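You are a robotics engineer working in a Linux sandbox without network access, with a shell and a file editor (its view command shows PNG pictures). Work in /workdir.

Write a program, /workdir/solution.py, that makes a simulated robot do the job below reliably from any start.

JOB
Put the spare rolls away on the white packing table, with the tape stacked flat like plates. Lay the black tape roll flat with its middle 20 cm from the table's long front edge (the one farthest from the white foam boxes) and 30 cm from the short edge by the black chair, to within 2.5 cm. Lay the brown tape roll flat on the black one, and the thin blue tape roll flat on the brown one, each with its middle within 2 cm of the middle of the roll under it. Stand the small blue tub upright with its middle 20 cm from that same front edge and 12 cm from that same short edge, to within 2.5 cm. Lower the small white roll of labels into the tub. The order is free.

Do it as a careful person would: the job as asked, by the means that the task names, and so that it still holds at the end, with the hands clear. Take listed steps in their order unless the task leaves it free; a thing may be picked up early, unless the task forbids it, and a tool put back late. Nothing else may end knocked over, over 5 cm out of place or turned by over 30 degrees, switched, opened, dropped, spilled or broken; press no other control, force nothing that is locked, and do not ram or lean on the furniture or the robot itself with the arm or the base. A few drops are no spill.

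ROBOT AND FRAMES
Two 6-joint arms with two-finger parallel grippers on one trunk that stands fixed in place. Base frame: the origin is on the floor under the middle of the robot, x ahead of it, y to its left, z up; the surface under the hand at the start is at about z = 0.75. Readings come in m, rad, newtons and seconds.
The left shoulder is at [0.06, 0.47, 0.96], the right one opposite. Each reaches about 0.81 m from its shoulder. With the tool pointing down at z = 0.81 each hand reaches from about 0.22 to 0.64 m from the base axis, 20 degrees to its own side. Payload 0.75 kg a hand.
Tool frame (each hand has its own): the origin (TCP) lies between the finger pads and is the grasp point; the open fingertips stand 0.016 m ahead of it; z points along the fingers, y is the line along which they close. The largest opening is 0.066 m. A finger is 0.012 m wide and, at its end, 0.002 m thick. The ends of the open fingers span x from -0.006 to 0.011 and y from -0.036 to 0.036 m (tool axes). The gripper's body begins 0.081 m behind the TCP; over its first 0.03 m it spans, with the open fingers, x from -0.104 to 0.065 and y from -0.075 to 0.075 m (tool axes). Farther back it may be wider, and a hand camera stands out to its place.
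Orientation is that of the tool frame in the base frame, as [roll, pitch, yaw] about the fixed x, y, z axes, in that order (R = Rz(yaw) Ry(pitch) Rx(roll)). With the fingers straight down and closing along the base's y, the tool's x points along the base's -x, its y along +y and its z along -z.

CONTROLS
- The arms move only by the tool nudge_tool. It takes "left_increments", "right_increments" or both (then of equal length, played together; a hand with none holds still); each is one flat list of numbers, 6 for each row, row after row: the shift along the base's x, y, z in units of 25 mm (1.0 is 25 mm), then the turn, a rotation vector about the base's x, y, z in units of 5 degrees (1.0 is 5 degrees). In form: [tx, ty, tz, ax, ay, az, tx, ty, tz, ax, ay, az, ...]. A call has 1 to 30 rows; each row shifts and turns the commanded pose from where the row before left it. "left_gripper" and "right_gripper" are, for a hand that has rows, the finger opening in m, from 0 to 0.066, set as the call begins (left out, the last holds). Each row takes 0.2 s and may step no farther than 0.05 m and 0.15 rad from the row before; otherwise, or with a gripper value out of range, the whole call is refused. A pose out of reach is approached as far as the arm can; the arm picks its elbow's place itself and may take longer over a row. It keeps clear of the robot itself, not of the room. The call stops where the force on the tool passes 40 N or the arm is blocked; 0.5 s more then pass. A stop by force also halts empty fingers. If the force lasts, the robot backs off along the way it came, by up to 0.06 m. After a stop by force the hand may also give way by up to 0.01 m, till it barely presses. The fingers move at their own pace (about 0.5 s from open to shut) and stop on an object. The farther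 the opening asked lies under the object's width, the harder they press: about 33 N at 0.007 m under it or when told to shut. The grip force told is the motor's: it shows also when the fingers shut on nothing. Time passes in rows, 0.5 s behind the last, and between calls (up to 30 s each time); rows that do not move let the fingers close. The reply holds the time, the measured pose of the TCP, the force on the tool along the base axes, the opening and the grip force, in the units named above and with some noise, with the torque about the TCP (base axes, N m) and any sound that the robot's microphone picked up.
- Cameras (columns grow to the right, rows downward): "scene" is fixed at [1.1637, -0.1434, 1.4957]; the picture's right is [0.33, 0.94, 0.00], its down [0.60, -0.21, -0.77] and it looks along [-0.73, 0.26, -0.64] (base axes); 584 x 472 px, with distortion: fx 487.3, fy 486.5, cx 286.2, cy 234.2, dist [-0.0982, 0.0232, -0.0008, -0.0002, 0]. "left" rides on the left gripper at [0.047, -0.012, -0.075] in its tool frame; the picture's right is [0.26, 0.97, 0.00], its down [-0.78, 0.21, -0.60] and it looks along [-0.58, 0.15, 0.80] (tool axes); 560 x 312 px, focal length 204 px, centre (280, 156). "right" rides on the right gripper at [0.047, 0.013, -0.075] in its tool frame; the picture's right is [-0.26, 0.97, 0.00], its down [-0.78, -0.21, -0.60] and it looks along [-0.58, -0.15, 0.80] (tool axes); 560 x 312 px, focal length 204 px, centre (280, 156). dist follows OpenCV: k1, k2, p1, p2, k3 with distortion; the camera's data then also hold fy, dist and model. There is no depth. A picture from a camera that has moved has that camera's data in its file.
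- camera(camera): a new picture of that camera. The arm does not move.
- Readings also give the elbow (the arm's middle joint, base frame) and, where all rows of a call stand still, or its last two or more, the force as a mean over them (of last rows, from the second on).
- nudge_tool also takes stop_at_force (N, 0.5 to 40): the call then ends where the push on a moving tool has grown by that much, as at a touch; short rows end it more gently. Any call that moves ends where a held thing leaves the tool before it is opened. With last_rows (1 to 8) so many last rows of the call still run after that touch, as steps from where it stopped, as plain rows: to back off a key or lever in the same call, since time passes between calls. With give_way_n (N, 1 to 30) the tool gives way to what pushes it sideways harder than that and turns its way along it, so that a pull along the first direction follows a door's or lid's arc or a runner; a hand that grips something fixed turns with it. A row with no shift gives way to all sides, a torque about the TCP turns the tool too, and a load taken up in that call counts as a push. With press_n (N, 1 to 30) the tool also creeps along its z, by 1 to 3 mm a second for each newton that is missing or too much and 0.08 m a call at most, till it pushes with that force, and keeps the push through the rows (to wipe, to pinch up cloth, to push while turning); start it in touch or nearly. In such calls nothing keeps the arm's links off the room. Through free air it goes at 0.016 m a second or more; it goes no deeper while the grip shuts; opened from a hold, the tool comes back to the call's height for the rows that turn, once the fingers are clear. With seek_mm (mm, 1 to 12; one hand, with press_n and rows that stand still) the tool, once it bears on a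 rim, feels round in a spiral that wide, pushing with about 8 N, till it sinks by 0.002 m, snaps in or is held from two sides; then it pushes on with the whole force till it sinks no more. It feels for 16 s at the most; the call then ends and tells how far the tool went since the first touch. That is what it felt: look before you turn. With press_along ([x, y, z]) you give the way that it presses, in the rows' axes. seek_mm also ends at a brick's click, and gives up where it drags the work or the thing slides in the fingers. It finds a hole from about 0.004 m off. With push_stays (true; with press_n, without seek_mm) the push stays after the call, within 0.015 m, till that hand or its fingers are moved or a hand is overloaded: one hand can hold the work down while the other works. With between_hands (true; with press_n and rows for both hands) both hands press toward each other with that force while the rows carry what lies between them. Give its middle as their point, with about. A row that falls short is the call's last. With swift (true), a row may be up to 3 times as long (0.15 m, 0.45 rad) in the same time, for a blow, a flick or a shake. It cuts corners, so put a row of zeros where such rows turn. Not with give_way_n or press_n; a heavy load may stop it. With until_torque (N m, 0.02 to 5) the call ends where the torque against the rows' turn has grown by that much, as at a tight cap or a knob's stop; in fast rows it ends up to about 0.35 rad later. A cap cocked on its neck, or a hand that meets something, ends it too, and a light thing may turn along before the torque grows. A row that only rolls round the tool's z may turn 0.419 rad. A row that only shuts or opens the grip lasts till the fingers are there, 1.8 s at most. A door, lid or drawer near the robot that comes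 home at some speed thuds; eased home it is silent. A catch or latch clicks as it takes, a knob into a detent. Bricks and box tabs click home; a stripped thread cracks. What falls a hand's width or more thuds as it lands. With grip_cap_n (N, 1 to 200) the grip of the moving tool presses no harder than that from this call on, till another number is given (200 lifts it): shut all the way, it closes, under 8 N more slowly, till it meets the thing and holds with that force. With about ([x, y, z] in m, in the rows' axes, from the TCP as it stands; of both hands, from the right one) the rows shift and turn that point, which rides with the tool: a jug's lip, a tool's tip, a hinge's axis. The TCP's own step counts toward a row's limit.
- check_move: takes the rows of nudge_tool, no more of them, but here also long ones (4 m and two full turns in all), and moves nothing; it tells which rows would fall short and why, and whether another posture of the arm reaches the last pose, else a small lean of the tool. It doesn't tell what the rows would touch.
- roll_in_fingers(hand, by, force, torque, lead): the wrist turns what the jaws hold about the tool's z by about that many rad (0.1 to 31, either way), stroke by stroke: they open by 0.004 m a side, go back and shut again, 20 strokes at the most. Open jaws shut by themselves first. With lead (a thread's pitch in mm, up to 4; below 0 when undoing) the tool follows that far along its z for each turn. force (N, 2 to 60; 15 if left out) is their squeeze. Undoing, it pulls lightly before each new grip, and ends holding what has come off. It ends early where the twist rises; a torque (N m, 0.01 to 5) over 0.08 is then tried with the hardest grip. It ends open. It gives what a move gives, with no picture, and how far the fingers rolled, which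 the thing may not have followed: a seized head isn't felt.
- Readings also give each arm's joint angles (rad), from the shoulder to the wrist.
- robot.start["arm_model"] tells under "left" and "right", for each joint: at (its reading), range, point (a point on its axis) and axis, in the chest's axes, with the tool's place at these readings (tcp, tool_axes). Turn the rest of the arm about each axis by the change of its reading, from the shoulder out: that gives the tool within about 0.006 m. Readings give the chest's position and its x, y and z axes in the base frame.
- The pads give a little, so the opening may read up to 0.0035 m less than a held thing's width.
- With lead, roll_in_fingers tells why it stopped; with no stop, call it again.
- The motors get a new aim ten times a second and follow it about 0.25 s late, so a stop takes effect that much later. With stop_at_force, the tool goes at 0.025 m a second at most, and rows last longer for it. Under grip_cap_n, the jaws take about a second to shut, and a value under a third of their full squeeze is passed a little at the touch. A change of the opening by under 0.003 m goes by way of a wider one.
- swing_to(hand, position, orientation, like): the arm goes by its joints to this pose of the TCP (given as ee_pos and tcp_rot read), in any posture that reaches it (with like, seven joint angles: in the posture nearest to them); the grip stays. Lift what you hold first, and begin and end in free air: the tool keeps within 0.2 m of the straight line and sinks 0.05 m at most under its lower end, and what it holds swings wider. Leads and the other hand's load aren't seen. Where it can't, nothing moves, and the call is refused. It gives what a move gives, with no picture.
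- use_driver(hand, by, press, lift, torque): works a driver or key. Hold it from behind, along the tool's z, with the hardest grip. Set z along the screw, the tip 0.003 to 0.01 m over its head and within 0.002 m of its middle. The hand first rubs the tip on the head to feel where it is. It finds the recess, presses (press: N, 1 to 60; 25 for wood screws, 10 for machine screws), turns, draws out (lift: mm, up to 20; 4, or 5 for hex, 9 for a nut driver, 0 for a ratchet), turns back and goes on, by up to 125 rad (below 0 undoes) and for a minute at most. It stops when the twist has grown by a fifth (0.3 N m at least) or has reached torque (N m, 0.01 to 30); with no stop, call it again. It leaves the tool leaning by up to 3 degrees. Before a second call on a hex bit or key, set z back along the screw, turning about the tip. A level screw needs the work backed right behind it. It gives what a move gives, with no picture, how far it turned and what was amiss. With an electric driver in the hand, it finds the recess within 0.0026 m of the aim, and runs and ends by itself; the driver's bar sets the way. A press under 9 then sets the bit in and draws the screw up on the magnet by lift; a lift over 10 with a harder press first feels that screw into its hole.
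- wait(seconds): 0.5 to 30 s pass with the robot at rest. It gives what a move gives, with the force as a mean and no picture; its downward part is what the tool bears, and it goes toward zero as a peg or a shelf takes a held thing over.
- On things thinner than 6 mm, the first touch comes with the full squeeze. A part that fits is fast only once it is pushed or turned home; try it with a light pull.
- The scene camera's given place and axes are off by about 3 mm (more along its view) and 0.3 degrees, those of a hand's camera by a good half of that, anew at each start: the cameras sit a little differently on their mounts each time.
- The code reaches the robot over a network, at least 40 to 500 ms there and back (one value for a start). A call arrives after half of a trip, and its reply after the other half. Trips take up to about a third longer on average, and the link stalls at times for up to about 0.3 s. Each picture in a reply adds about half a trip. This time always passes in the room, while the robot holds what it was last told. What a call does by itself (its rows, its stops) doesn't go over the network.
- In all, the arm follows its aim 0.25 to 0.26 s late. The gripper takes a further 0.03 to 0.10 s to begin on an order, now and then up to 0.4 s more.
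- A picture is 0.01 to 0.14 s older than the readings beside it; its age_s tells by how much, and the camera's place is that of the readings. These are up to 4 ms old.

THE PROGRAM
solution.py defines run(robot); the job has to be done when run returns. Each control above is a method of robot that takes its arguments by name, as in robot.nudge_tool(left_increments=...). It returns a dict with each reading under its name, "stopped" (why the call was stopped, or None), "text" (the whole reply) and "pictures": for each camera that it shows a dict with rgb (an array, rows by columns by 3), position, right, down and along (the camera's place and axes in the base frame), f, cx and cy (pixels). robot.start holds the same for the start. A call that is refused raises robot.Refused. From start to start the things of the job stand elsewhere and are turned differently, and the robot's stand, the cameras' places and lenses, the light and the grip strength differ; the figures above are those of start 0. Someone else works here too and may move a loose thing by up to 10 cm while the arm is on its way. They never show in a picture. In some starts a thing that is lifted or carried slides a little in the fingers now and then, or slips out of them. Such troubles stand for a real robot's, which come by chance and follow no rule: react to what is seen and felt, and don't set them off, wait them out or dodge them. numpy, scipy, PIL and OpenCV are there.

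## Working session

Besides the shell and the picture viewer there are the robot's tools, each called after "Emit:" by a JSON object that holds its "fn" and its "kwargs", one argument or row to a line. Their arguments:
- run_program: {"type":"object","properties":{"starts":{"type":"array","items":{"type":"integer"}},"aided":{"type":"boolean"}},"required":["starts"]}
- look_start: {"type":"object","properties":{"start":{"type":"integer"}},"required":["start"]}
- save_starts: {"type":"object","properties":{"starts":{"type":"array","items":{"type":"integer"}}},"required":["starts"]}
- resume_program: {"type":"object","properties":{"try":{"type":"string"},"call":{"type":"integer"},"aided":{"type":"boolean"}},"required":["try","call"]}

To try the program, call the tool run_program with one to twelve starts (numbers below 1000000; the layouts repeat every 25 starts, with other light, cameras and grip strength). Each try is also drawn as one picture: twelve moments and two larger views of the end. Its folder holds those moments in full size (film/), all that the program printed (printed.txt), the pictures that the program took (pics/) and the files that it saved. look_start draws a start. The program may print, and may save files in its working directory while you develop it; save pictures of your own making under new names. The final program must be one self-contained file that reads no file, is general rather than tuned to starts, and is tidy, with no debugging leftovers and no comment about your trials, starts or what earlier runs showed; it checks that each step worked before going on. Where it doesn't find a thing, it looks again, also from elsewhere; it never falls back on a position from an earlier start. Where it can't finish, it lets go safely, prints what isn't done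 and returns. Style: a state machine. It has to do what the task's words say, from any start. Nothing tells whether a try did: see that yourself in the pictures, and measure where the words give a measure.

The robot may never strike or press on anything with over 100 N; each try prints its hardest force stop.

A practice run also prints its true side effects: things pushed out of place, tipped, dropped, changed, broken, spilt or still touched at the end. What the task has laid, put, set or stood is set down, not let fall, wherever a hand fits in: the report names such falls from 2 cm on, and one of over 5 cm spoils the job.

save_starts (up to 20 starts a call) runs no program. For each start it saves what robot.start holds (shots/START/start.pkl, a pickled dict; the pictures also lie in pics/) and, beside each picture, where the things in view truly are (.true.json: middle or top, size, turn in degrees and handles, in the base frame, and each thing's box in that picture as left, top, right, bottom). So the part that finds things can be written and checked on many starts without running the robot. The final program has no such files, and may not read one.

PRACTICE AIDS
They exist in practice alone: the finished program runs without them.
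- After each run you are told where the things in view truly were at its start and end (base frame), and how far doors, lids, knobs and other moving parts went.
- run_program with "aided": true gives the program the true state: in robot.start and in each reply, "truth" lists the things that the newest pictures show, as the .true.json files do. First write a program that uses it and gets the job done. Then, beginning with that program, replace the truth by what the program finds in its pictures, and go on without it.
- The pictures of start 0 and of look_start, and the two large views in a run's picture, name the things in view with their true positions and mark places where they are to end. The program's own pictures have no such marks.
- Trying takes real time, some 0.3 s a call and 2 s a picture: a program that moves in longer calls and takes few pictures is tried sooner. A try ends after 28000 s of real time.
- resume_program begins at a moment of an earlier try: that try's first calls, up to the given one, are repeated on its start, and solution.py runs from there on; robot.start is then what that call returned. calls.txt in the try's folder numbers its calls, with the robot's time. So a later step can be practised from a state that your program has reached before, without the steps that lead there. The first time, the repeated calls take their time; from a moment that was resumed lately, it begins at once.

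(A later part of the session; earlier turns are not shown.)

Emit:
{"fn": "run_program", "kwargs": {
  "starts": [400,401,402,403,404,405,406,407,408,409,410,411]
}}

```text
start 400: the program ran to its end; ended at 211 s after 149 calls; force stops 0; side effects: none; picture: runs/029_start400/film.png
truly, at the start (base frame, m): duct tape middle [0.32, 0.118, 0.774], turned 5.0 degrees; front packing table strip top [0.365, 0.247, 0.75], turned -90.0 degrees; packing tape roll middle [0.292, -0.143, 0.774], turned 92.0 degrees; masking tape middle [0.589, 0.04, 0.762], turned -173.0 degrees; blue tub middle [0.615, -0.132, 0.794], turned -90.0 degrees; label roll middle [0.311, -0.018, 0.787], turned 172.0 degrees; blue tray top [0.615, -0.132, 0.754], turned -90.0 degrees
truly, at the end (base frame, m): duct tape middle [0.434, -0.058, 0.774], turned -25.0 degrees; front packing table strip top [0.365, 0.247, 0.75], turned -90.0 degrees; packing tape roll middle [0.434, -0.058, 0.822], turned 85.0 degrees; masking tape middle [0.438, -0.059, 0.858], turned -172.0 degrees; blue tub middle [0.435, -0.236, 0.794], turned -40.0 degrees; label roll middle [0.436, -0.232, 0.791], turned -166.0 degrees

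start 401: the program ran to its end; ended at 243 s after 170 calls; force stops 0; side effects: none; picture: runs/029_start401/film.png
truly, at the start (base frame, m): duct tape middle [0.27, 0.158, 0.774], turned 96.0 degrees; front packing table strip top [0.315, 0.347, 0.75], turned -90.0 degrees; packing tape roll middle [0.267, -0.124, 0.774], turned -25.0 degrees; masking tape middle [0.573, 0.122, 0.762], turned 28.0 degrees; blue tub middle [0.605, -0.176, 0.794], turned -90.0 degrees; label roll middle [0.266, 0.023, 0.787], turned 113.0 degrees
truly, at the end (base frame, m): duct tape middle [0.389, 0.041, 0.774], turned 94.0 degrees; front packing table strip top [0.315, 0.347, 0.75], turned -90.0 degrees; packing tape roll middle [0.387, 0.043, 0.822], turned -59.0 degrees; masking tape middle [0.393, 0.037, 0.858], turned 19.0 degrees; blue tub middle [0.387, -0.137, 0.794], turned -50.0 degrees; label roll middle [0.387, -0.134, 0.791], turned 104.0 degrees; marker pen middle [0.282, 0.5, 0.759], turned -90.0 degrees; kitchen scale tare button middle [0.155, -1.014, 0.839], slid to -0.0 (shut 0.0, open 0.002); crossed-out label middle [-0.009, -1.02, 0.821], turned -90.0 degrees; shipping label middle [-0.063, -1.02, 0.821], turned -90.0 degrees; label backing sheet middle [-0.09, -1.02, 0.82], turned -90.0 degrees; shipping label middle [-0.117, -1.02, 0.821], turned -90.0 degrees; left grey cupboard door middle [0.073, -0.927, 0.65], turned to 0.0 degrees (shut 0.0, open 108.0)
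truly, parts that move: left grey cupboard door turns from 0 (shut) to 108 (open) degrees: 0 at the start, 0 to 0 on the way, 0 at the end; kitchen scale tare button slides from 0 (shut) to 2 (open) mm: -0 at the start, -0 to -0 on the way, -0 at the end

start 402: the program ran to its end; ended at 244 s after 159 calls; force stops 0; side effects: none; picture: runs/029_start402/film.png
truly, at the start (base frame, m): duct tape middle [0.301, 0.14, 0.774], turned -81.0 degrees; front packing table strip top [0.315, 0.297, 0.75], turned -90.0 degrees; packing tape roll middle [0.27, -0.15, 0.774], turned -90.0 degrees; masking tape middle [0.543, 0.098, 0.762], turned -19.0 degrees; blue tub middle [0.644, -0.188, 0.794], turned -90.0 degrees; label roll middle [0.257, 0.014, 0.787], turned -16.0 degrees; blue tray top [0.644, -0.188, 0.754], turned -90.0 degrees
truly, at the end (base frame, m): duct tape middle [0.386, -0.01, 0.774], turned -86.0 degrees; front packing table strip top [0.315, 0.297, 0.75], turned -90.0 degrees; packing tape roll middle [0.388, -0.011, 0.822], turned -98.0 degrees; masking tape middle [0.39, -0.012, 0.858], turned -26.0 degrees; blue tub middle [0.389, -0.185, 0.794], turned -173.0 degrees; label roll middle [0.388, -0.183, 0.791], turned -56.0 degrees; marker pen middle [0.3, 0.45, 0.759], turned -90.0 degrees; kitchen scale tare button middle [0.155, -1.064, 0.839], slid to -0.0 (shut 0.0, open 0.002); crossed-out label middle [-0.009, -1.07, 0.821], turned -90.0 degrees
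truly, parts that move: kitchen scale tare button slides from 0 (shut) to 2 (open) mm: -0 at the start, -0 to -0 on the way, -0 at the end

start 403: the program ran to its end; ended at 247 s after 174 calls; force stops 0; side effects: none; picture: runs/029_start403/film.png
truly, at the start (base frame, m): duct tape middle [0.325, 0.25, 0.774], turned -90.0 degrees; front packing table strip top [0.315, 0.397, 0.75], turned -90.0 degrees; packing tape roll middle [0.291, -0.066, 0.774], turned 162.0 degrees; masking tape middle [0.534, 0.18, 0.762], turned 9.0 degrees; blue tub middle [0.501, 0.026, 0.794], turned -90.0 degrees; label roll middle [0.272, 0.102, 0.787], turned 130.0 degrees; marker pen middle [0.335, 0.55, 0.759], turned -90.0 degrees
truly, at the end (base frame, m): duct tape middle [0.38, 0.091, 0.774], turned -89.0 degrees; front packing table strip top [0.315, 0.397, 0.75], turned -90.0 degrees; packing tape roll middle [0.385, 0.087, 0.822], turned 179.0 degrees; masking tape middle [0.39, 0.084, 0.858], turned -6.0 degrees; blue tub middle [0.385, -0.09, 0.794], turned -60.0 degrees; label roll middle [0.387, -0.086, 0.791], turned 110.0 degrees; kitchen scale tare button middle [0.155, -0.964, 0.839], slid to -0.0 (shut 0.0, open 0.002); crossed-out label middle [-0.009, -0.97, 0.821], turned -90.0 degrees; shipping label middle [-0.063, -0.97, 0.821], turned -90.0 degrees; marker pen middle [0.335, 0.55, 0.759], turned -90.0 degrees; label backing sheet middle [-0.09, -0.97, 0.82], turned -90.0 degrees; shipping label middle [-0.117, -0.97, 0.821], turned -90.0 degrees; left grey cupboard door middle [0.073, -0.877, 0.65], turned to 0.0 degrees (shut 0.0, open 108.0); kitchen scale middle [0.21, -1.05, 0.829], turned 180.0 degrees; shipping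 label middle [-0.171, -0.97, 0.821], turned -90.0 degrees
truly, parts that move: left grey cupboard door turns from 0 (shut) to 108 (open) degrees: 0 at the start, 0 to 0 on the way, 0 at the end; kitchen scale tare button slides from 0 (shut) to 2 (open) mm: -0 at the start, -0 to -0 on the way, -0 at the end

start 404: the program ran to its end; ended at 266 s after 147 calls; force stops 0; side effects: none; picture: runs/029_start404/film.png
truly, at the start (base frame, m): duct tape middle [0.276, 0.186, 0.774], turned -85.0 degrees; front packing table strip top [0.315, 0.347, 0.75], turned -90.0 degrees; packing tape roll middle [0.24, -0.11, 0.774], turned -7.0 degrees; masking tape middle [0.585, 0.131, 0.762], turned -73.0 degrees; blue tub middle [0.556, -0.095, 0.794], turned -90.0 degrees; label roll middle [0.246, 0.055, 0.787], turned 152.0 degrees
truly, at the end (base frame, m): duct tape middle [0.386, 0.04, 0.774], turned -87.0 degrees; front packing table strip top [0.315, 0.347, 0.75], turned -90.0 degrees; packing tape roll middle [0.389, 0.039, 0.822], turned -59.0 degrees; masking tape middle [0.393, 0.035, 0.858], turned -95.0 degrees; blue tub middle [0.383, -0.141, 0.794], turned -52.0 degrees; label roll middle [0.385, -0.14, 0.791], turned 172.0 degrees; kitchen scale tare button middle [0.155, -1.014, 0.839], slid to -0.0 (shut 0.0, open 0.002); marker pen middle [0.286, 0.5, 0.759], turned -90.0 degrees; crossed-out label middle [-0.009, -1.02, 0.821], turned -90.0 degrees; shipping label middle [-0.063, -1.02, 0.821], turned -90.0 degrees; label backing sheet middle [-0.09, -1.02, 0.82], turned -90.0 degrees; shipping label middle [-0.117, -1.02, 0.821], turned -90.0 degrees; left grey cupboard door middle [0.073, -0.927, 0.65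], turned to 0.0 degrees (shut 0.0, open 108.0)
truly, parts that move: left grey cupboard door turns from 0 (shut) to 108 (open) degrees: 0 at the start, 0 to 0 on the way, 0 at the end; kitchen scale tare button slides from 0 (shut) to 2 (open) mm: -0 at the start, -0 to -0 on the way, -0 at the end

start 405: the program ran to its end; ended at 246 s after 152 calls; force stops 0; side effects: none; picture: runs/029_start405/film.png
truly, at the start (base frame, m): duct tape middle [0.317, 0.122, 0.774], turned 90.0 degrees; front packing table strip top [0.315, 0.297, 0.75], turned -90.0 degrees; packing tape roll middle [0.261, -0.172, 0.774], turned 147.0 degrees; masking tape middle [0.581, 0.071, 0.762], turned 148.0 degrees; blue tub middle [0.629, -0.153, 0.794], turned -90.0 degrees; label roll middle [0.258, -0.028, 0.787], turned 81.0 degrees; marker pen middle [0.323, 0.45, 0.759], turned -90.0 degrees
truly, at the end (base frame, m): duct tape middle [0.381, -0.009, 0.774], turned 108.0 degrees; front packing table strip top [0.315, 0.297, 0.75], turned -90.0 degrees; packing tape roll middle [0.381, -0.007, 0.822], turned 126.0 degrees; masking tape middle [0.387, -0.012, 0.858], turned 120.0 degrees; blue tub middle [0.382, -0.191, 0.794], turned -54.0 degrees; label roll middle [0.382, -0.187, 0.791], turned 95.0 degrees; marker pen middle [0.323, 0.45, 0.759], turned -90.0 degrees; kitchen scale tare button middle [0.155, -1.064, 0.839], slid to -0.0 (shut 0.0, open 0.002); crossed-out label middle [-0.009, -1.07, 0.821], turned -90.0 degrees
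truly, parts that move: kitchen scale tare button slides from 0 (shut) to 2 (open) mm: -0 at the start, -0 to -0 on the way, -0 at the end

start 406: the program ran to its end; ended at 220 s after 147 calls; force stops 0; side effects: none; picture: runs/029_start406/film.png
truly, at the start (base frame, m): duct tape middle [0.311, 0.3, 0.774], turned -90.0 degrees; front packing table strip top [0.315, 0.447, 0.75], turned -90.0 degrees; packing tape roll middle [0.266, 0.001, 0.774], turned 18.0 degrees; masking tape middle [0.584, 0.236, 0.762], turned 169.0 degrees; blue tub middle [0.503, -0.008, 0.794], turned -90.0 degrees; label roll middle [0.273, 0.182, 0.787], turned 9.0 degrees; blue tray top [0.503, -0.008, 0.754], turned -90.0 degrees
truly, at the end (base frame, m): duct tape middle [0.383, 0.138, 0.774], turned -94.0 degrees; front packing table strip top [0.315, 0.447, 0.75], turned -90.0 degrees; packing tape roll middle [0.383, 0.134, 0.822], turned 37.0 degrees; masking tape middle [0.386, 0.13, 0.858], turned 138.0 degrees; blue tub middle [0.384, -0.043, 0.794], turned -138.0 degrees; label roll middle [0.388, -0.044, 0.791], turned -55.0 degrees; kitchen scale tare button middle [0.155, -0.914, 0.839], slid to -0.0 (shut 0.0, open 0.002); crossed-out label middle [-0.009, -0.92, 0.821], turned -90.0 degrees; shipping label middle [-0.063, -0.92, 0.821], turned -90.0 degrees; label backing sheet middle [-0.09, -0.92, 0.82], turned -90.0 degrees; shipping label middle [-0.117, -0.92, 0.821], turned -90.0 degrees; marker pen middle [0.321, 0.6, 0.759], turned -90.0 degrees; kitchen scale middle [0.21, -1.0, 0.829], turned 180.0 degrees; shipping label middle [-0.171, -0.92, 0.821], turned -90.0 degrees; left grey cupboard door middle [0.073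, -0.827, 0.65], turned to 0.0 degrees (shut 0.0, open 108.0)
truly, parts that move: left grey cupboard door turns from 0 (shut) to 108 (open) degrees: 0 at the start, 0 to 0 on the way, 0 at the end; kitchen scale tare button slides from 0 (shut) to 2 (open) mm: -0 at the start, -0 to -0 on the way, -0 at the end

start 407: the program ran to its end; ended at 273 s after 177 calls; force stops 0; side effects: none; picture: runs/029_start407/film.png
truly, at the start (base frame, m): duct tape middle [0.287, 0.176, 0.774], turned -93.0 degrees; front packing table strip top [0.315, 0.297, 0.75], turned -90.0 degrees; packing tape roll middle [0.29, -0.155, 0.774], turned 144.0 degrees; masking tape middle [0.552, 0.095, 0.762], turned -65.0 degrees; blue tub middle [0.592, -0.152, 0.794], turned -90.0 degrees; label roll middle [0.281, 0.034, 0.787], turned -178.0 degrees; blue tray top [0.592, -0.152, 0.754], turned -90.0 degrees
truly, at the end (base frame, m): duct tape middle [0.381, -0.009, 0.774], turned -126.0 degrees; front packing table strip top [0.315, 0.297, 0.75], turned -90.0 degrees; packing tape roll middle [0.384, -0.008, 0.822], turned 137.0 degrees; masking tape middle [0.386, -0.009, 0.858], turned -73.0 degrees; blue tub middle [0.384, -0.184, 0.794], turned -60.0 degrees; label roll middle [0.387, -0.183, 0.791], turned -165.0 degrees; kitchen scale tare button middle [0.155, -1.064, 0.839], slid to -0.0 (shut 0.0, open 0.002); marker pen middle [0.335, 0.45, 0.759], turned -90.0 degrees; crossed-out label middle [-0.009, -1.07, 0.821], turned -90.0 degrees
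truly, parts that move: kitchen scale tare button slides from 0 (shut) to 2 (open) mm: -0 at the start, -0 to -0 on the way, -0 at the end

start 408: the program ran to its end; ended at 215 s after 144 calls; force stops 0; side effects: none; picture: runs/029_start408/film.png
truly, at the start (base frame, m): duct tape middle [0.249, 0.19, 0.774], turned -179.0 degrees; front packing table strip top [0.315, 0.347, 0.75], turned -90.0 degrees; packing tape roll middle [0.246, -0.105, 0.774], turned -155.0 degrees; masking tape middle [0.573, 0.116, 0.762], turned -76.0 degrees; blue tub middle [0.623, -0.065, 0.794], turned -90.0 degrees; label roll middle [0.241, 0.08, 0.787], turned -2.0 degrees; blue tray top [0.623, -0.065, 0.754], turned -90.0 degrees; marker pen middle [0.287, 0.5, 0.759], turned -90.0 degrees
truly, at the end (base frame, m): duct tape middle [0.386, 0.042, 0.774], turned -171.0 degrees; front packing table strip top [0.315, 0.347, 0.75], turned -90.0 degrees; packing tape roll middle [0.388, 0.036, 0.822], turned -145.0 degrees; masking tape middle [0.388, 0.032, 0.858], turned -84.0 degrees; blue tub middle [0.392, -0.135, 0.794], turned -22.0 degrees; label roll middle [0.389, -0.13, 0.791], turned -73.0 degrees; blue tray top [0.392, -0.135, 0.754], turned -22.0 degrees; kitchen scale tare button middle [0.155, -1.014, 0.839], slid to -0.0 (shut 0.0, open 0.002); marker pen middle [0.287, 0.5, 0.759], turned -90.0 degrees; crossed-out label middle [-0.009, -1.02, 0.821], turned -90.0 degrees; shipping label middle [-0.063, -1.02, 0.821], turned -90.0 degrees; label backing sheet middle [-0.09, -1.02, 0.82], turned -90.0 degrees; shipping label middle [-0.117, -1.02, 0.821], turned -90.0 degrees; left grey cupboard door middle [0.073, -0.927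, 0.65], turned to 0.0 degrees (shut 0.0, open 108.0)
truly, parts that move: left grey cupboard door turns from 0 (shut) to 108 (open) degrees: 0 at the start, 0 to 0 on the way, 0 at the end; kitchen scale tare button slides from 0 (shut) to 2 (open) mm: -0 at the start, -0 to -0 on the way, -0 at the end

start 409: the program ran to its end; ended at 246 s after 164 calls; force stops 0; side effects: none; picture: runs/029_start409/film.png
truly, at the start (base frame, m): duct tape middle [0.264, 0.3, 0.774], turned -90.0 degrees; front packing table strip top [0.315, 0.447, 0.75], turned -90.0 degrees; packing tape roll middle [0.251, -0.018, 0.774], turned 107.0 degrees; masking tape middle [0.538, 0.229, 0.762], turned -110.0 degrees; blue tub middle [0.576, 0.079, 0.794], turned -90.0 degrees; label roll middle [0.221, 0.165, 0.787], turned -89.0 degrees
truly, at the end (base frame, m): duct tape middle [0.381, 0.13, 0.774], turned -98.0 degrees; front packing table strip top [0.315, 0.447, 0.75], turned -90.0 degrees; packing tape roll middle [0.38, 0.128, 0.822], turned 116.0 degrees; masking tape middle [0.383, 0.123, 0.858], turned -137.0 degrees; blue tub middle [0.387, -0.053, 0.794], turned -141.0 degrees; label roll middle [0.389, -0.055, 0.791], turned -138.0 degrees; kitchen scale tare button middle [0.155, -0.914, 0.839], slid to -0.0 (shut 0.0, open 0.002); crossed-out label middle [-0.009, -0.92, 0.821], turned -90.0 degrees; marker pen middle [0.274, 0.6, 0.759], turned -90.0 degrees; shipping label middle [-0.063, -0.92, 0.821], turned -90.0 degrees; label backing sheet middle [-0.09, -0.92, 0.82], turned -90.0 degrees; shipping label middle [-0.117, -0.92, 0.821], turned -90.0 degrees; kitchen scale middle [0.21, -1.0, 0.829], turned 180.0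 degrees; left grey cupboard door middle [0.073, -0.827, 0.65], turned to 0.0 degrees (shut 0.0, open 108.0); shipping label middle [-0.171, -0.92, 0.821], turned -90.0 degrees
truly, parts that move: left grey cupboard door turns from 0 (shut) to 108 (open) degrees: 0 at the start, 0 to 0 on the way, 0 at the end; kitchen scale tare button slides from 0 (shut) to 2 (open) mm: -0 at the start, -0 to -0 on the way, -0 at the end

start 410: the program ran to its end; ended at 239 s after 145 calls; force stops 0; side effects: none; picture: runs/029_start410/film.png
truly, at the start (base frame, m): duct tape middle [0.269, 0.224, 0.774], turned 66.0 degrees; front packing table strip top [0.315, 0.397, 0.75], turned -90.0 degrees; packing tape roll middle [0.283, -0.075, 0.774], turned -104.0 degrees; masking tape middle [0.587, 0.175, 0.762], turned 92.0 degrees; blue tub middle [0.536, -0.084, 0.794], turned -90.0 degrees; label roll middle [0.25, 0.088, 0.787], turned -90.0 degrees
truly, at the end (base frame, m): duct tape middle [0.383, 0.089, 0.774], turned 68.0 degrees; front packing table strip top [0.315, 0.397, 0.75], turned -90.0 degrees; packing tape roll middle [0.384, 0.085, 0.822], turned -93.0 degrees; masking tape middle [0.388, 0.081, 0.858], turned 85.0 degrees; blue tub middle [0.385, -0.084, 0.794], turned -47.0 degrees; label roll middle [0.387, -0.08, 0.791], turned -145.0 degrees; kitchen scale tare button middle [0.155, -0.964, 0.839], slid to -0.0 (shut 0.0, open 0.002); crossed-out label middle [-0.009, -0.97, 0.821], turned -90.0 degrees; shipping label middle [-0.063, -0.97, 0.821], turned -90.0 degrees; marker pen middle [0.3, 0.538, 0.759], turned -90.0 degrees; label backing sheet middle [-0.09, -0.97, 0.82], turned -90.0 degrees;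 shipping label middle [-0.117, -0.97, 0.821], turned -90.0 degrees; left grey cupboard door middle [0.073, -0.877, 0.65], turned to 0.0 degrees (shut 0.0, open 108.0); kitchen scale middle [0.21, -1.05, 0.829], turned 180.0 degrees
truly, parts that move: left grey cupboard door turns from 0 (shut) to 108 (open) degrees: 0 at the start, 0 to 0 on the way, 0 at the end; kitchen scale tare button slides from 0 (shut) to 2 (open) mm: -0 at the start, -0 to -0 on the way, -0 at the end

start 411: the program ran to its end; ended at 282 s after 159 calls; force stops 0; side effects: none; picture: runs/029_start411/film.png
truly, at the start (base frame, m): duct tape middle [0.253, 0.23, 0.774], turned 10.0 degrees; front packing table strip top [0.315, 0.397, 0.75], turned -90.0 degrees; packing tape roll middle [0.27, -0.065, 0.774], turned -90.0 degrees; masking tape middle [0.567, 0.176, 0.762], turned -110.0 degrees; blue tub middle [0.611, -0.096, 0.794], turned -90.0 degrees; label roll middle [0.271, 0.103, 0.787], turned 79.0 degrees
truly, at the end (base frame, m): duct tape middle [0.387, 0.091, 0.774], turned -5.0 degrees; front packing table strip top [0.315, 0.397, 0.75], turned -90.0 degrees; packing tape roll middle [0.387, 0.091, 0.822], turned -83.0 degrees; masking tape middle [0.391, 0.086, 0.858], turned -137.0 degrees; blue tub middle [0.388, -0.08, 0.794], turned -42.0 degrees; label roll middle [0.39, -0.076, 0.791], turned 79.0 degrees; kitchen scale tare button middle [0.155, -0.964, 0.839], slid to -0.0 (shut 0.0, open 0.002); crossed-out label middle [-0.009, -0.97, 0.821], turned -90.0 degrees; marker pen middle [0.3, 0.535, 0.759], turned -90.0 degrees; shipping label middle [-0.063, -0.97, 0.821], turned -90.0 degrees; label backing sheet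 middle [-0.09, -0.97, 0.82], turned -90.0 degrees; shipping label middle [-0.117, -0.97, 0.821], turned -90.0 degrees; left grey cupboard door middle [0.073, -0.877, 0.65], turned to 0.0 degrees (shut 0.0, open 108.0); kitchen scale middle [0.21, -1.05, 0.829], turned 180.0 degrees; shipping label middle [-0.171, -0.97, 0.821], turned -90.0 degrees
truly, parts that move: left grey cupboard door turns from 0 (shut) to 108 (open) degrees: 0 at the start, 0 to 0 on the way, 0 at the end; kitchen scale tare button slides from 0 (shut) to 2 (open) mm: -0 at the start, -0 to -0 on the way, -0 at the end
```

```bash
cd /workdir; md5sum solution.py tmp/sol.py; ls -d runs/029_*; for d in runs/029_*; do echo "== $d: $(wc -l < $d/calls.txt) calls; printed: $(wc -c < $d/printed.txt)"; cat $d/printed.txt | head -5; grep -i -E "left the tool|thud|stopped|leaves" $d/calls.txt | cut -c1-220 | head -8; done
```

```text
9d236f2b599ec56f002aa7b469bd07e0  solution.py
9d236f2b599ec56f002aa7b469bd07e0  tmp/sol.py
runs/029_start400
runs/029_start401
runs/029_start402
runs/029_start403
runs/029_start404
runs/029_start405
runs/029_start406
runs/029_start407
runs/029_start408
runs/029_start409
runs/029_start410
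runs/029_start411
== runs/029_start400: 149 calls; printed: 0
== runs/029_start401: 170 calls; printed: 0
== runs/029_start402: 159 calls; printed: 0
== runs/029_start403: 174 calls; printed: 0
== runs/029_start404: 147 calls; printed: 0
== runs/029_start405: 152 calls; printed: 0
== runs/029_start406: 147 calls; printed: 0
== runs/029_start407: 177 calls; printed: 0
== runs/029_start408: 144 calls; printed: 0
== runs/029_start409: 164 calls; printed: 0
== runs/029_start410: 145 calls; printed: 0
== runs/029_start411: 159 calls; printed: 0
```

```bash
cd /workdir; ls runs/029_start407; head -12 runs/029_start407/calls.txt | cut -c1-260; echo
```

```text
calls.txt
film
film.png
pics
printed.txt
solution.py
1 5.8 s nudge_tool
2 6.7 s nudge_tool
3 11.2 s nudge_tool
4 12.1 s nudge_tool
5 12.3 s camera
6 17.1 s nudge_tool
7 21.6 s nudge_tool
8 23.1 s nudge_tool
9 23.3 s camera
10 23.8 s camera
11 25.7 s nudge_tool
12 25.9 s camera
```

```bash
cd /workdir; sed -n 1,420p solution.py
```

```text
"""Stack three rolls of tape and put a roll of labels into a tub on the packing table.

The scene camera finds the table's edges and the five things. The hand cameras
correct every grasp and every set-down. A state machine picks the next step from
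what it sees, so a thing that was moved or that slipped is found and taken again.
"""
from collections import Counter
from dataclasses import dataclass, field, replace
from functools import cache

import cv2
import numpy as np
from scipy.ndimage import gaussian_filter1d, map_coordinates, maximum_filter1d
from scipy.optimize import least_squares
from scipy.spatial.transform import Rotation

UP = np.array([0.0, 0.0, 1.0])
TABLE_Z = 0.75
SEARCH_AREA = ((0.15, 0.82), (-0.5, 0.62))
CELL = 0.01
TUB_FLOOR = 0.004
ABSENT, DOUBTFUL, FOUND, SURE = 0.25, 0.4, 0.55, 0.75     # levels of a fit's quality
MOVED = 0.012           # a thing that is found farther off has moved
EDGE_SHARE = 0.4        # of a line in view, along which the table's edge must show
EDGE_INSET = 0.004      # the step in brightness is found that far inside of the front edge
PLATFORM = np.array([[-0.18, -0.61, 0.79], [0.18, 0.61, 0.84]])


# ---------------------------------------------------------------- geometry

def turn(vector):
    """Rotation matrix of a rotation vector."""
    return Rotation.from_rotvec(vector).as_matrix()


def turn_vector(matrix):
    return Rotation.from_matrix(matrix).as_rotvec()


def turn_about(axis, angle):
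    """Rotation matrices about the x, y or z axis (0, 1 or 2) for any array of angles."""
    i, j = (axis + 1) % 3, (axis + 2) % 3
    matrix = np.zeros(np.shape(angle) + (3, 3))
    matrix[..., axis, axis] = 1
    matrix[..., i, i] = matrix[..., j, j] = np.cos(angle)
    matrix[..., j, i], matrix[..., i, j] = np.sin(angle), -np.sin(angle)
    return matrix


def yaw_matrix(angle):
    return turn_about(2, angle)


def unit(v):
    return v / np.maximum(np.linalg.norm(v, axis=-1, keepdims=True), 1e-9)


def ramp(x, zero, one):
    return np.clip((x - zero) / (one - zero), 0.0, 1.0)


def grid(*ranges):
    return np.stack(np.meshgrid(*ranges, indexing="ij"), -1).reshape(-1, len(ranges))


def flat_shifts(reach, step):
    steps = np.arange(-round(reach / step), round(reach / step) + 1) * step
    return grid(steps, steps, [0.0])


def frame(axes, position):
    """Poses as 4 x 4 matrices."""
    pose = np.zeros(np.broadcast_shapes(np.shape(axes)[:-2], np.shape(position)[:-1]) + (4, 4))
    pose[..., :3, :3], pose[..., :3, 3], pose[..., 3, 3] = axes, position, 1
    return pose


def shifted(pose, shift):
    return frame(pose[..., :3, :3], pose[..., :3, 3] + shift)


def backed_off(pose, distance):
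    """A tool pose drawn back along its fingers."""
    return shifted(pose, -distance * pose[..., :3, 2])


def placed_at(pose, points):
    return points @ np.swapaxes(pose[..., :3, :3], -1, -2) + pose[..., None, :3, 3]


def step_between(a, b):
    """Shift and rotation vector from pose a to pose b."""
    return b[:3, 3] - a[:3, 3], turn_vector(b[:3, :3] @ a[:3, :3].T)


def poses_between(a, b, parts):
    shift, rotation = step_between(a, b)
    return frame(turn(parts[:, None] * rotation) @ a[:3, :3], a[:3, 3] + parts[:, None] * shift)


# ---------------------------------------------------------------- the things

@dataclass(frozen=True)
class Shape:
    """An upright solid whose section is a rounded rectangle (a circle for the rolls)."""
    name: str
    colour: str
    height: float
    radius: float               # of the corners, at the top
    bore: float = 0.0           # inner radius of a roll
    core: float = 0.0           # outer radius of a roll's cardboard core
    straight: tuple = (0.0, 0.0)  # half lengths of the straight sides
    taper: tuple = (0.0, 0.0)   # how much narrower the foot is, on each side

    @property
    def is_round(self):
        return self.straight == (0.0, 0.0)

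    @property
    def wall(self):
        return self.radius - self.bore if self.is_round else 0.002

    @property
    def extent(self):
        return float(np.hypot(*self.straight) + self.radius)

    @cache
    def loops(self):
        """Points round the outer edges of the top and of the foot, and their outward normals."""
        half = UP * self.height / 2
        if self.is_round:
            angle = np.linspace(0, 2 * np.pi, 56, endpoint=False)
            normal = np.c_[np.cos(angle), np.sin(angle), 0 * angle]
            return normal * self.radius + half, normal * self.radius - half, normal
        signs = np.array([[1, 1, 0], [-1, 1, 0], [-1, -1, 0], [1, -1, 0]])
        spots, normals = [], []
        for k in range(4):
            for angle in (k + np.linspace(0, 1, 5)) * np.pi / 2:
                spots.append(signs[k])
                normals.append([np.cos(angle), np.sin(angle), 0.0])
            for part in np.linspace(0, 1, int(self.straight[k % 2] / 0.0035))[1:-1]:
                spots.append(signs[k] + part * (signs[(k + 1) % 4] - signs[k]))
                normals.append(normals[-1])
        spots, normal = np.array(spots), np.array(normals)
        top = spots * [*self.straight, 0] + self.radius * normal
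        return top + half, top - spots * [*self.taper, 0] - half, normal


BLACK = Shape("black tape roll", "black", 0.048, 0.0575, bore=0.038, core=0.0413)
BROWN = Shape("brown tape roll", "brown", 0.048, 0.0535, bore=0.038, core=0.038)
BLUE = Shape("blue tape roll", "blue", 0.025, 0.056, bore=0.038, core=0.0413)
LABELS = Shape("roll of labels", "paper", 0.074, 0.027, bore=0.011, core=0.013)
TUB = Shape("blue tub", "navy", 0.088, 0.011, straight=(0.054, 0.028), taper=(0.006, 0.008))
TAPES = (BLACK, BROWN, BLUE)
SHAPES = (*TAPES, TUB, LABELS)


@dataclass
class Thing:
    """A shape at a pose, how much of its edges lay in view, and how well those matched."""
    shape: Shape
    centre: np.ndarray
    axes: np.ndarray = field(default_factory=lambda: np.eye(3))
    quality: float = 0.0
    shown: float = 0.0
    outline: float = 0.0        # the quality by the edges of its own colour alone

    @property
    def pose(self):
        return frame(self.axes, self.centre)

    def at(self, pose):
        return replace(self, centre=pose[:3, 3], axes=pose[:3, :3])

    @property
    def lean(self):
        return float(np.arccos(np.clip(self.axes[2, 2], -1, 1)))

    @property
    def is_tipped(self):
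        return self.lean > 1.2

    @property
    def is_propped(self):
        return self.lean > 0.1 and not self.is_tipped

    def moved(self, rotation, about, shift=0.0):
        return replace(self, centre=about + rotation @ (self.centre - about) + shift,
                       axes=rotation @ self.axes)

    @property
    def foot(self):
        return float(self.hull()[:, 2].min())

    @property
    def top(self):
        return float(self.hull()[:, 2].max())

    def offset_from(self, point):
        return float(np.hypot(*(self.centre[:2] - point[:2])))

    def distance(self, points, hollow=True):
        """Signed distance of points from this thing's wall, or from all of its volume."""
        shape = self.shape
        local = (points - self.centre) @ self.axes
        down = np.clip(0.5 - local[..., 2:] / shape.height, 0, 1)
        corner = abs(local[..., :2]) - shape.straight + down * shape.taper
        across = (np.linalg.norm(np.maximum(corner, 0), axis=-1)
                  + np.minimum(corner.max(-1), 0) - shape.radius)
        if hollow:
            across = np.maximum(across, -across - shape.wall)
        beyond = abs(local[..., 2]) - shape.height / 2
        return (np.hypot(np.maximum(across, 0), np.maximum(beyond, 0))
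                + np.minimum(np.maximum(across, beyond), 0))

    def hull(self):
        return self.centre + np.vstack(self.shape.loops()[:2]) @ self.axes.T

    def gap_to(self, other):
        """The distance between two things' volumes; below 0 where they overlap."""
        gaps = []
        for a, b in ((self, other), (other, self)):
            top, foot = np.split(b.hull(), 2)
            gaps.append(a.distance(np.vstack([top, foot, (top + foot) / 2, b.centre]), hollow=False).min())
        return min(gaps)

    def edges(self, eye):
        """The edges seen from eye, as (colour, points, tangents, way into that colour)."""
        shape, axes = self.shape, self.axes
        if shape.is_round and (eye - self.centre) @ axes[:, 2] < 0:
            axes = axes * [1, -1, -1]
        eye = (eye - self.centre) @ axes
        top, foot, normal = shape.loops()
        half = UP * shape.height / 2
        along = np.cross(UP, normal)
        facing = np.sum(np.cross(along, top - foot) * (eye - top), 1)
        side = facing > 0
        at_top, at_foot = side != (eye[2] > half[2]), side != (eye[2] < -half[2])
        parts = [(top[at_top], along[at_top]), (foot[at_foot], along[at_foot])]
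        for i in np.flatnonzero(side != np.roll(side, -1)):
            j = (i + 1) % len(side)
            w = facing[i] / (facing[i] - facing[j])
            a, b = top[i] + w * (top[j] - top[i]), foot[i] + w * (foot[j] - foot[i])
            steps = np.linspace(0.15, 0.85, int(shape.height / 0.008))[:, None]
            parts.append((a + steps * (b - a), np.tile(unit(b - a), (len(steps), 1))))
        outline, outline_along = (np.vstack(p) for p in zip(*parts))
        if shape is LABELS and not self.is_tipped:      # its shaded side looks like the table
            found = [("paper", top, along, -normal),
                     ("brown", normal * shape.core + half, along, -normal)]
        else:
            found = [(shape.colour, outline, outline_along, -outline)]
        if shape in TAPES and unit(eye - half)[2] > 0.3:
            upper, lower = normal * shape.bore + half, normal * shape.bore - half
            through = lower + (eye - lower) * shape.height / (eye[2] + half[2])
            far = np.hypot(*through.T[:2]) < shape.bore - 0.004
            through = upper + (upper - eye) * shape.height / max(eye[2] - half[2], 1e-3)
            near = np.hypot(*through.T[:2]) < shape.bore
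            stacked = self.lean < 0.15 and self.centre[2] - half[2] > TABLE_Z + 0.02
            if not stacked:     # else a like core may lie below
                found.append(("brown", lower[far], along[far], normal[far]))
            if shape is BROWN:
                found.append(("dim", upper[~near], along[~near], -normal[~near]))
                found.append(("brown", upper[near], along[near], normal[near]))
            elif shape is BLACK:
                found.append(("brown", normal * shape.core + half, along, -normal))
            else:
                found.append(("blue", normal * shape.core + half, along, normal))
        result = []
        for colour, p, tangent, hint in found:
            across = unit(np.cross(tangent, eye - p))
            across *= np.sign(np.sum(across * hint, 1))[:, None]
            result.append((colour, self.centre + p @ axes.T, tangent @ axes.T, across @ axes.T))
        return result


def standing(shape, xy, foot=TABLE_Z, yaw=0.0):
    return Thing(shape, np.array([xy[0], xy[1], foot + shape.height / 2]), yaw_matrix(yaw))


def rests_on(thing, under):
    """Whether a roll lies flat on another one, or the labels are down in the tub."""
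    if under.shape is TUB:
        return (thing.shape is LABELS and under.lean < 0.3 and thing.foot < under.top - 0.03
                and under.distance(thing.centre, hollow=False) < 0)
    return (thing.lean < 0.15 and abs(thing.foot - under.top) < 0.012
            and thing.offset_from(under.centre) < under.shape.radius)


def clashes(thing, other):
    """Whether two things overlap more than real ones can; a propped roll may hook over a rim."""
    slack = 0.018 if thing.is_propped or other.is_propped else 0.009
    return not (rests_on(thing, other) or rests_on(other, thing)) and thing.gap_to(other) < -slack


# ---------------------------------------------------------------- pictures

COLOURS = ("black", "brown", "blue", "navy", "paper", "dim")


class Picture:
    """A camera picture, white-balanced on the table, with a soft mask for each colour."""

    def __init__(self, shot):
        self.eye = np.array(shot["position"], float)
        self.axes = Rotation.from_matrix([shot["right"], shot["down"], shot["along"]]).as_matrix()
        self.focal = np.array([shot["f"], shot.get("fy", shot["f"])])
        self.middle = np.array([shot["cx"], shot["cy"]]) - 0.5
        self.distortion = np.array(shot.get("dist", np.zeros(5)), float)
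        rgb = cv2.GaussianBlur(np.asarray(shot["rgb"], np.float32), (0, 0), 0.6)
        self.size = np.array(rgb.shape[1::-1])
        self.hidden = np.zeros(rgb.shape[:2], np.uint8)
        self.tone = rgb / self.table_white(rgb)
        r, g, b = np.moveaxis(self.tone, 2, 0)
        light = (r + g + b) / 3
        warmth = (r - b) / (r + b + 0.1)
        hue = (g - r) / (np.maximum(b - r, 0) + 0.02)
        bluish = ramp(-warmth, 0.05, 0.14)
        masks = {
            "black": ramp(light, 0.6, 0.42) * ramp(abs(warmth), 0.17, 0.1),
            "brown": ramp(warmth, 0.07, 0.15),
            "blue": bluish * ramp(hue, 0.12, 0.22) * ramp(hue, 0.75, 0.55),
            "navy": bluish * ramp(hue, 0.24, 0.14),
            "paper": np.max([ramp(light + 4 * warmth, 1.02, 1.2) * ramp(light, 0.55, 0.7),
                             ramp(warmth, 0.015, 0.04) * ramp(warmth, 0.16, 0.11) * ramp(light, 0.3, 0.45),
                             ramp(rgb.min(2), 240, 250)], 0),
            "dim": ramp(light, 0.48, 0.3),
        }
        self.masks = np.stack([masks[name] for name in COLOURS])
        # Shade tints both sides of an edge alike, so edges also go by the step in warmth.
        tints = {"brown": 4 * np.clip(warmth, -0.06, 0.07),
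                 "blue": -2 * warmth * masks["blue"],
                 "navy": -2 * warmth * masks["navy"],
                 "paper": 12 * np.clip(warmth, -0.05, 0.05) * (1 - masks["brown"])}
        self.levels = np.stack([masks[name] + tints.get(name, 0) for name in COLOURS])
        self.light, self.green = light, g - (r + b) / 2
        self.glare = cv2.erode((rgb.min(2) > 240).astype(np.uint8), np.ones((5, 5), np.uint8)) > 0
        self.bare = (light > 0.45) & (abs(warmth) < 0.08)

    def correct(self, motion):
        """Move the camera to where it truly is."""
        self.eye, self.axes = placed_at(motion, self.eye[None])[0], self.axes @ motion[:3, :3].T

    def table_white(self, rgb):
        spots = grid(np.arange(0.22, 0.8, 0.005), np.arange(-0.3, 0.75, 0.005), [TABLE_Z])
        pixels = self.project(spots)
        u, v = np.unique(np.round(pixels[self.shows(pixels)]).astype(int), axis=0).T
        seen = rgb[v, u] if len(u) > 200 else rgb.reshape(-1, 3)
        light = seen.min(1)
        return np.maximum(np.median(seen[light >= 0.8 * np.percentile(light, 95)], 0), 1.0)

    def project(self, points):
        x, y, depth = np.moveaxis((points - self.eye) @ self.axes.T, -1, 0)
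        depth = np.maximum(depth, 2e-3)
        x, y = x / depth, y / depth
        k1, k2, p1, p2, k3 = self.distortion
        r2 = np.minimum(x * x + y * y, 1.2)
        gain = 1 + r2 * (k1 + r2 * (k2 + r2 * k3))
        bent = np.stack([x * gain + 2 * p1 * x * y + p2 * (r2 + 2 * x * x),
                         y * gain + 2 * p2 * x * y + p1 * (r2 + 2 * y * y)], -1)
        return bent * self.focal + self.middle

    def cell(self, pixels):
        u, v = np.moveaxis(np.clip(np.round(pixels), 0, self.size - 1).astype(int), -1, 0)
        return v, u

    def shows(self, pixels, hidden=None):
        inside = np.all((pixels > 2) & (pixels < self.size - 3), -1)
        return inside & ((self.hidden if hidden is None else hidden)[self.cell(pixels)] == 0)

    def washes_out(self, pixels, colour):
        """Where an edge of white paper is lost in an overexposed patch."""
        return self.glare[self.cell(pixels)] & (colour == COLOURS.index("paper"))

    def cover(self, mask, points, margin=2):
        """Paint the convex body spanned by points into mask."""
        outline = cv2.convexHull(np.clip(self.project(points), -4000, 4000).astype(np.int32))
        cv2.fillConvexPoly(mask, outline, 1)
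        cv2.polylines(mask, [outline], True, 1, 2 * margin + 1)

    def pixel_size(self, point):
        return float(np.linalg.norm(point - self.eye) / self.focal[0])

    def is_close_to(self, thing, distance):
        return np.linalg.norm(thing.centre - self.eye) < distance

    def off_table(self, things, margin=2):
        """Mask of what the robot, its platform and the things hide of the table."""
        mask = self.hidden.copy()
        platform = grid(*PLATFORM.T)
        for body in [np.vstack([platform, platform + 0.02 * UP])] + [thing.hull() for thing in things]:
            self.cover(mask, body, margin)
        return mask

    def hidden_from(self, thing, others):
        """Mask of what the robot and the other things hide of this thing."""
        mask = self.hidden.copy()
        for other in others:
            apart = other.centre - thing.centre
            if np.hypot(*apart[:2]) < 0.04:
                in_front = other.shape is LABELS or (apart[2] > 0 and thing.shape is not LABELS)
            else:
                in_front = apart[:2] @ (self.eye - (other.centre + thing.centre) / 2)[:2] > 0
            if in_front:
                self.cover(mask, other.hull(), 1)
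        return mask


# ---------------------------------------------------------------- fitting things to pictures

def edge_table(picture, thing):
    """All edge samples of a thing in flat arrays: colour index, point, tangent, inward way."""
    edges = thing.edges(picture.eye)
    colour = np.concatenate([np.full(len(p), COLOURS.index(c)) for c, p, _, _ in edges])
    return (colour, *(np.vstack([edge[k] for edge in edges]) for k in (1, 2, 3)))


def blend(match, seen, colour):
    """One figure for how well the edges match: every colour that is in view must show."""
    of_colour = colour[:, None] == np.unique(colour)
    shown = (1.0 * seen) @ of_colour
```

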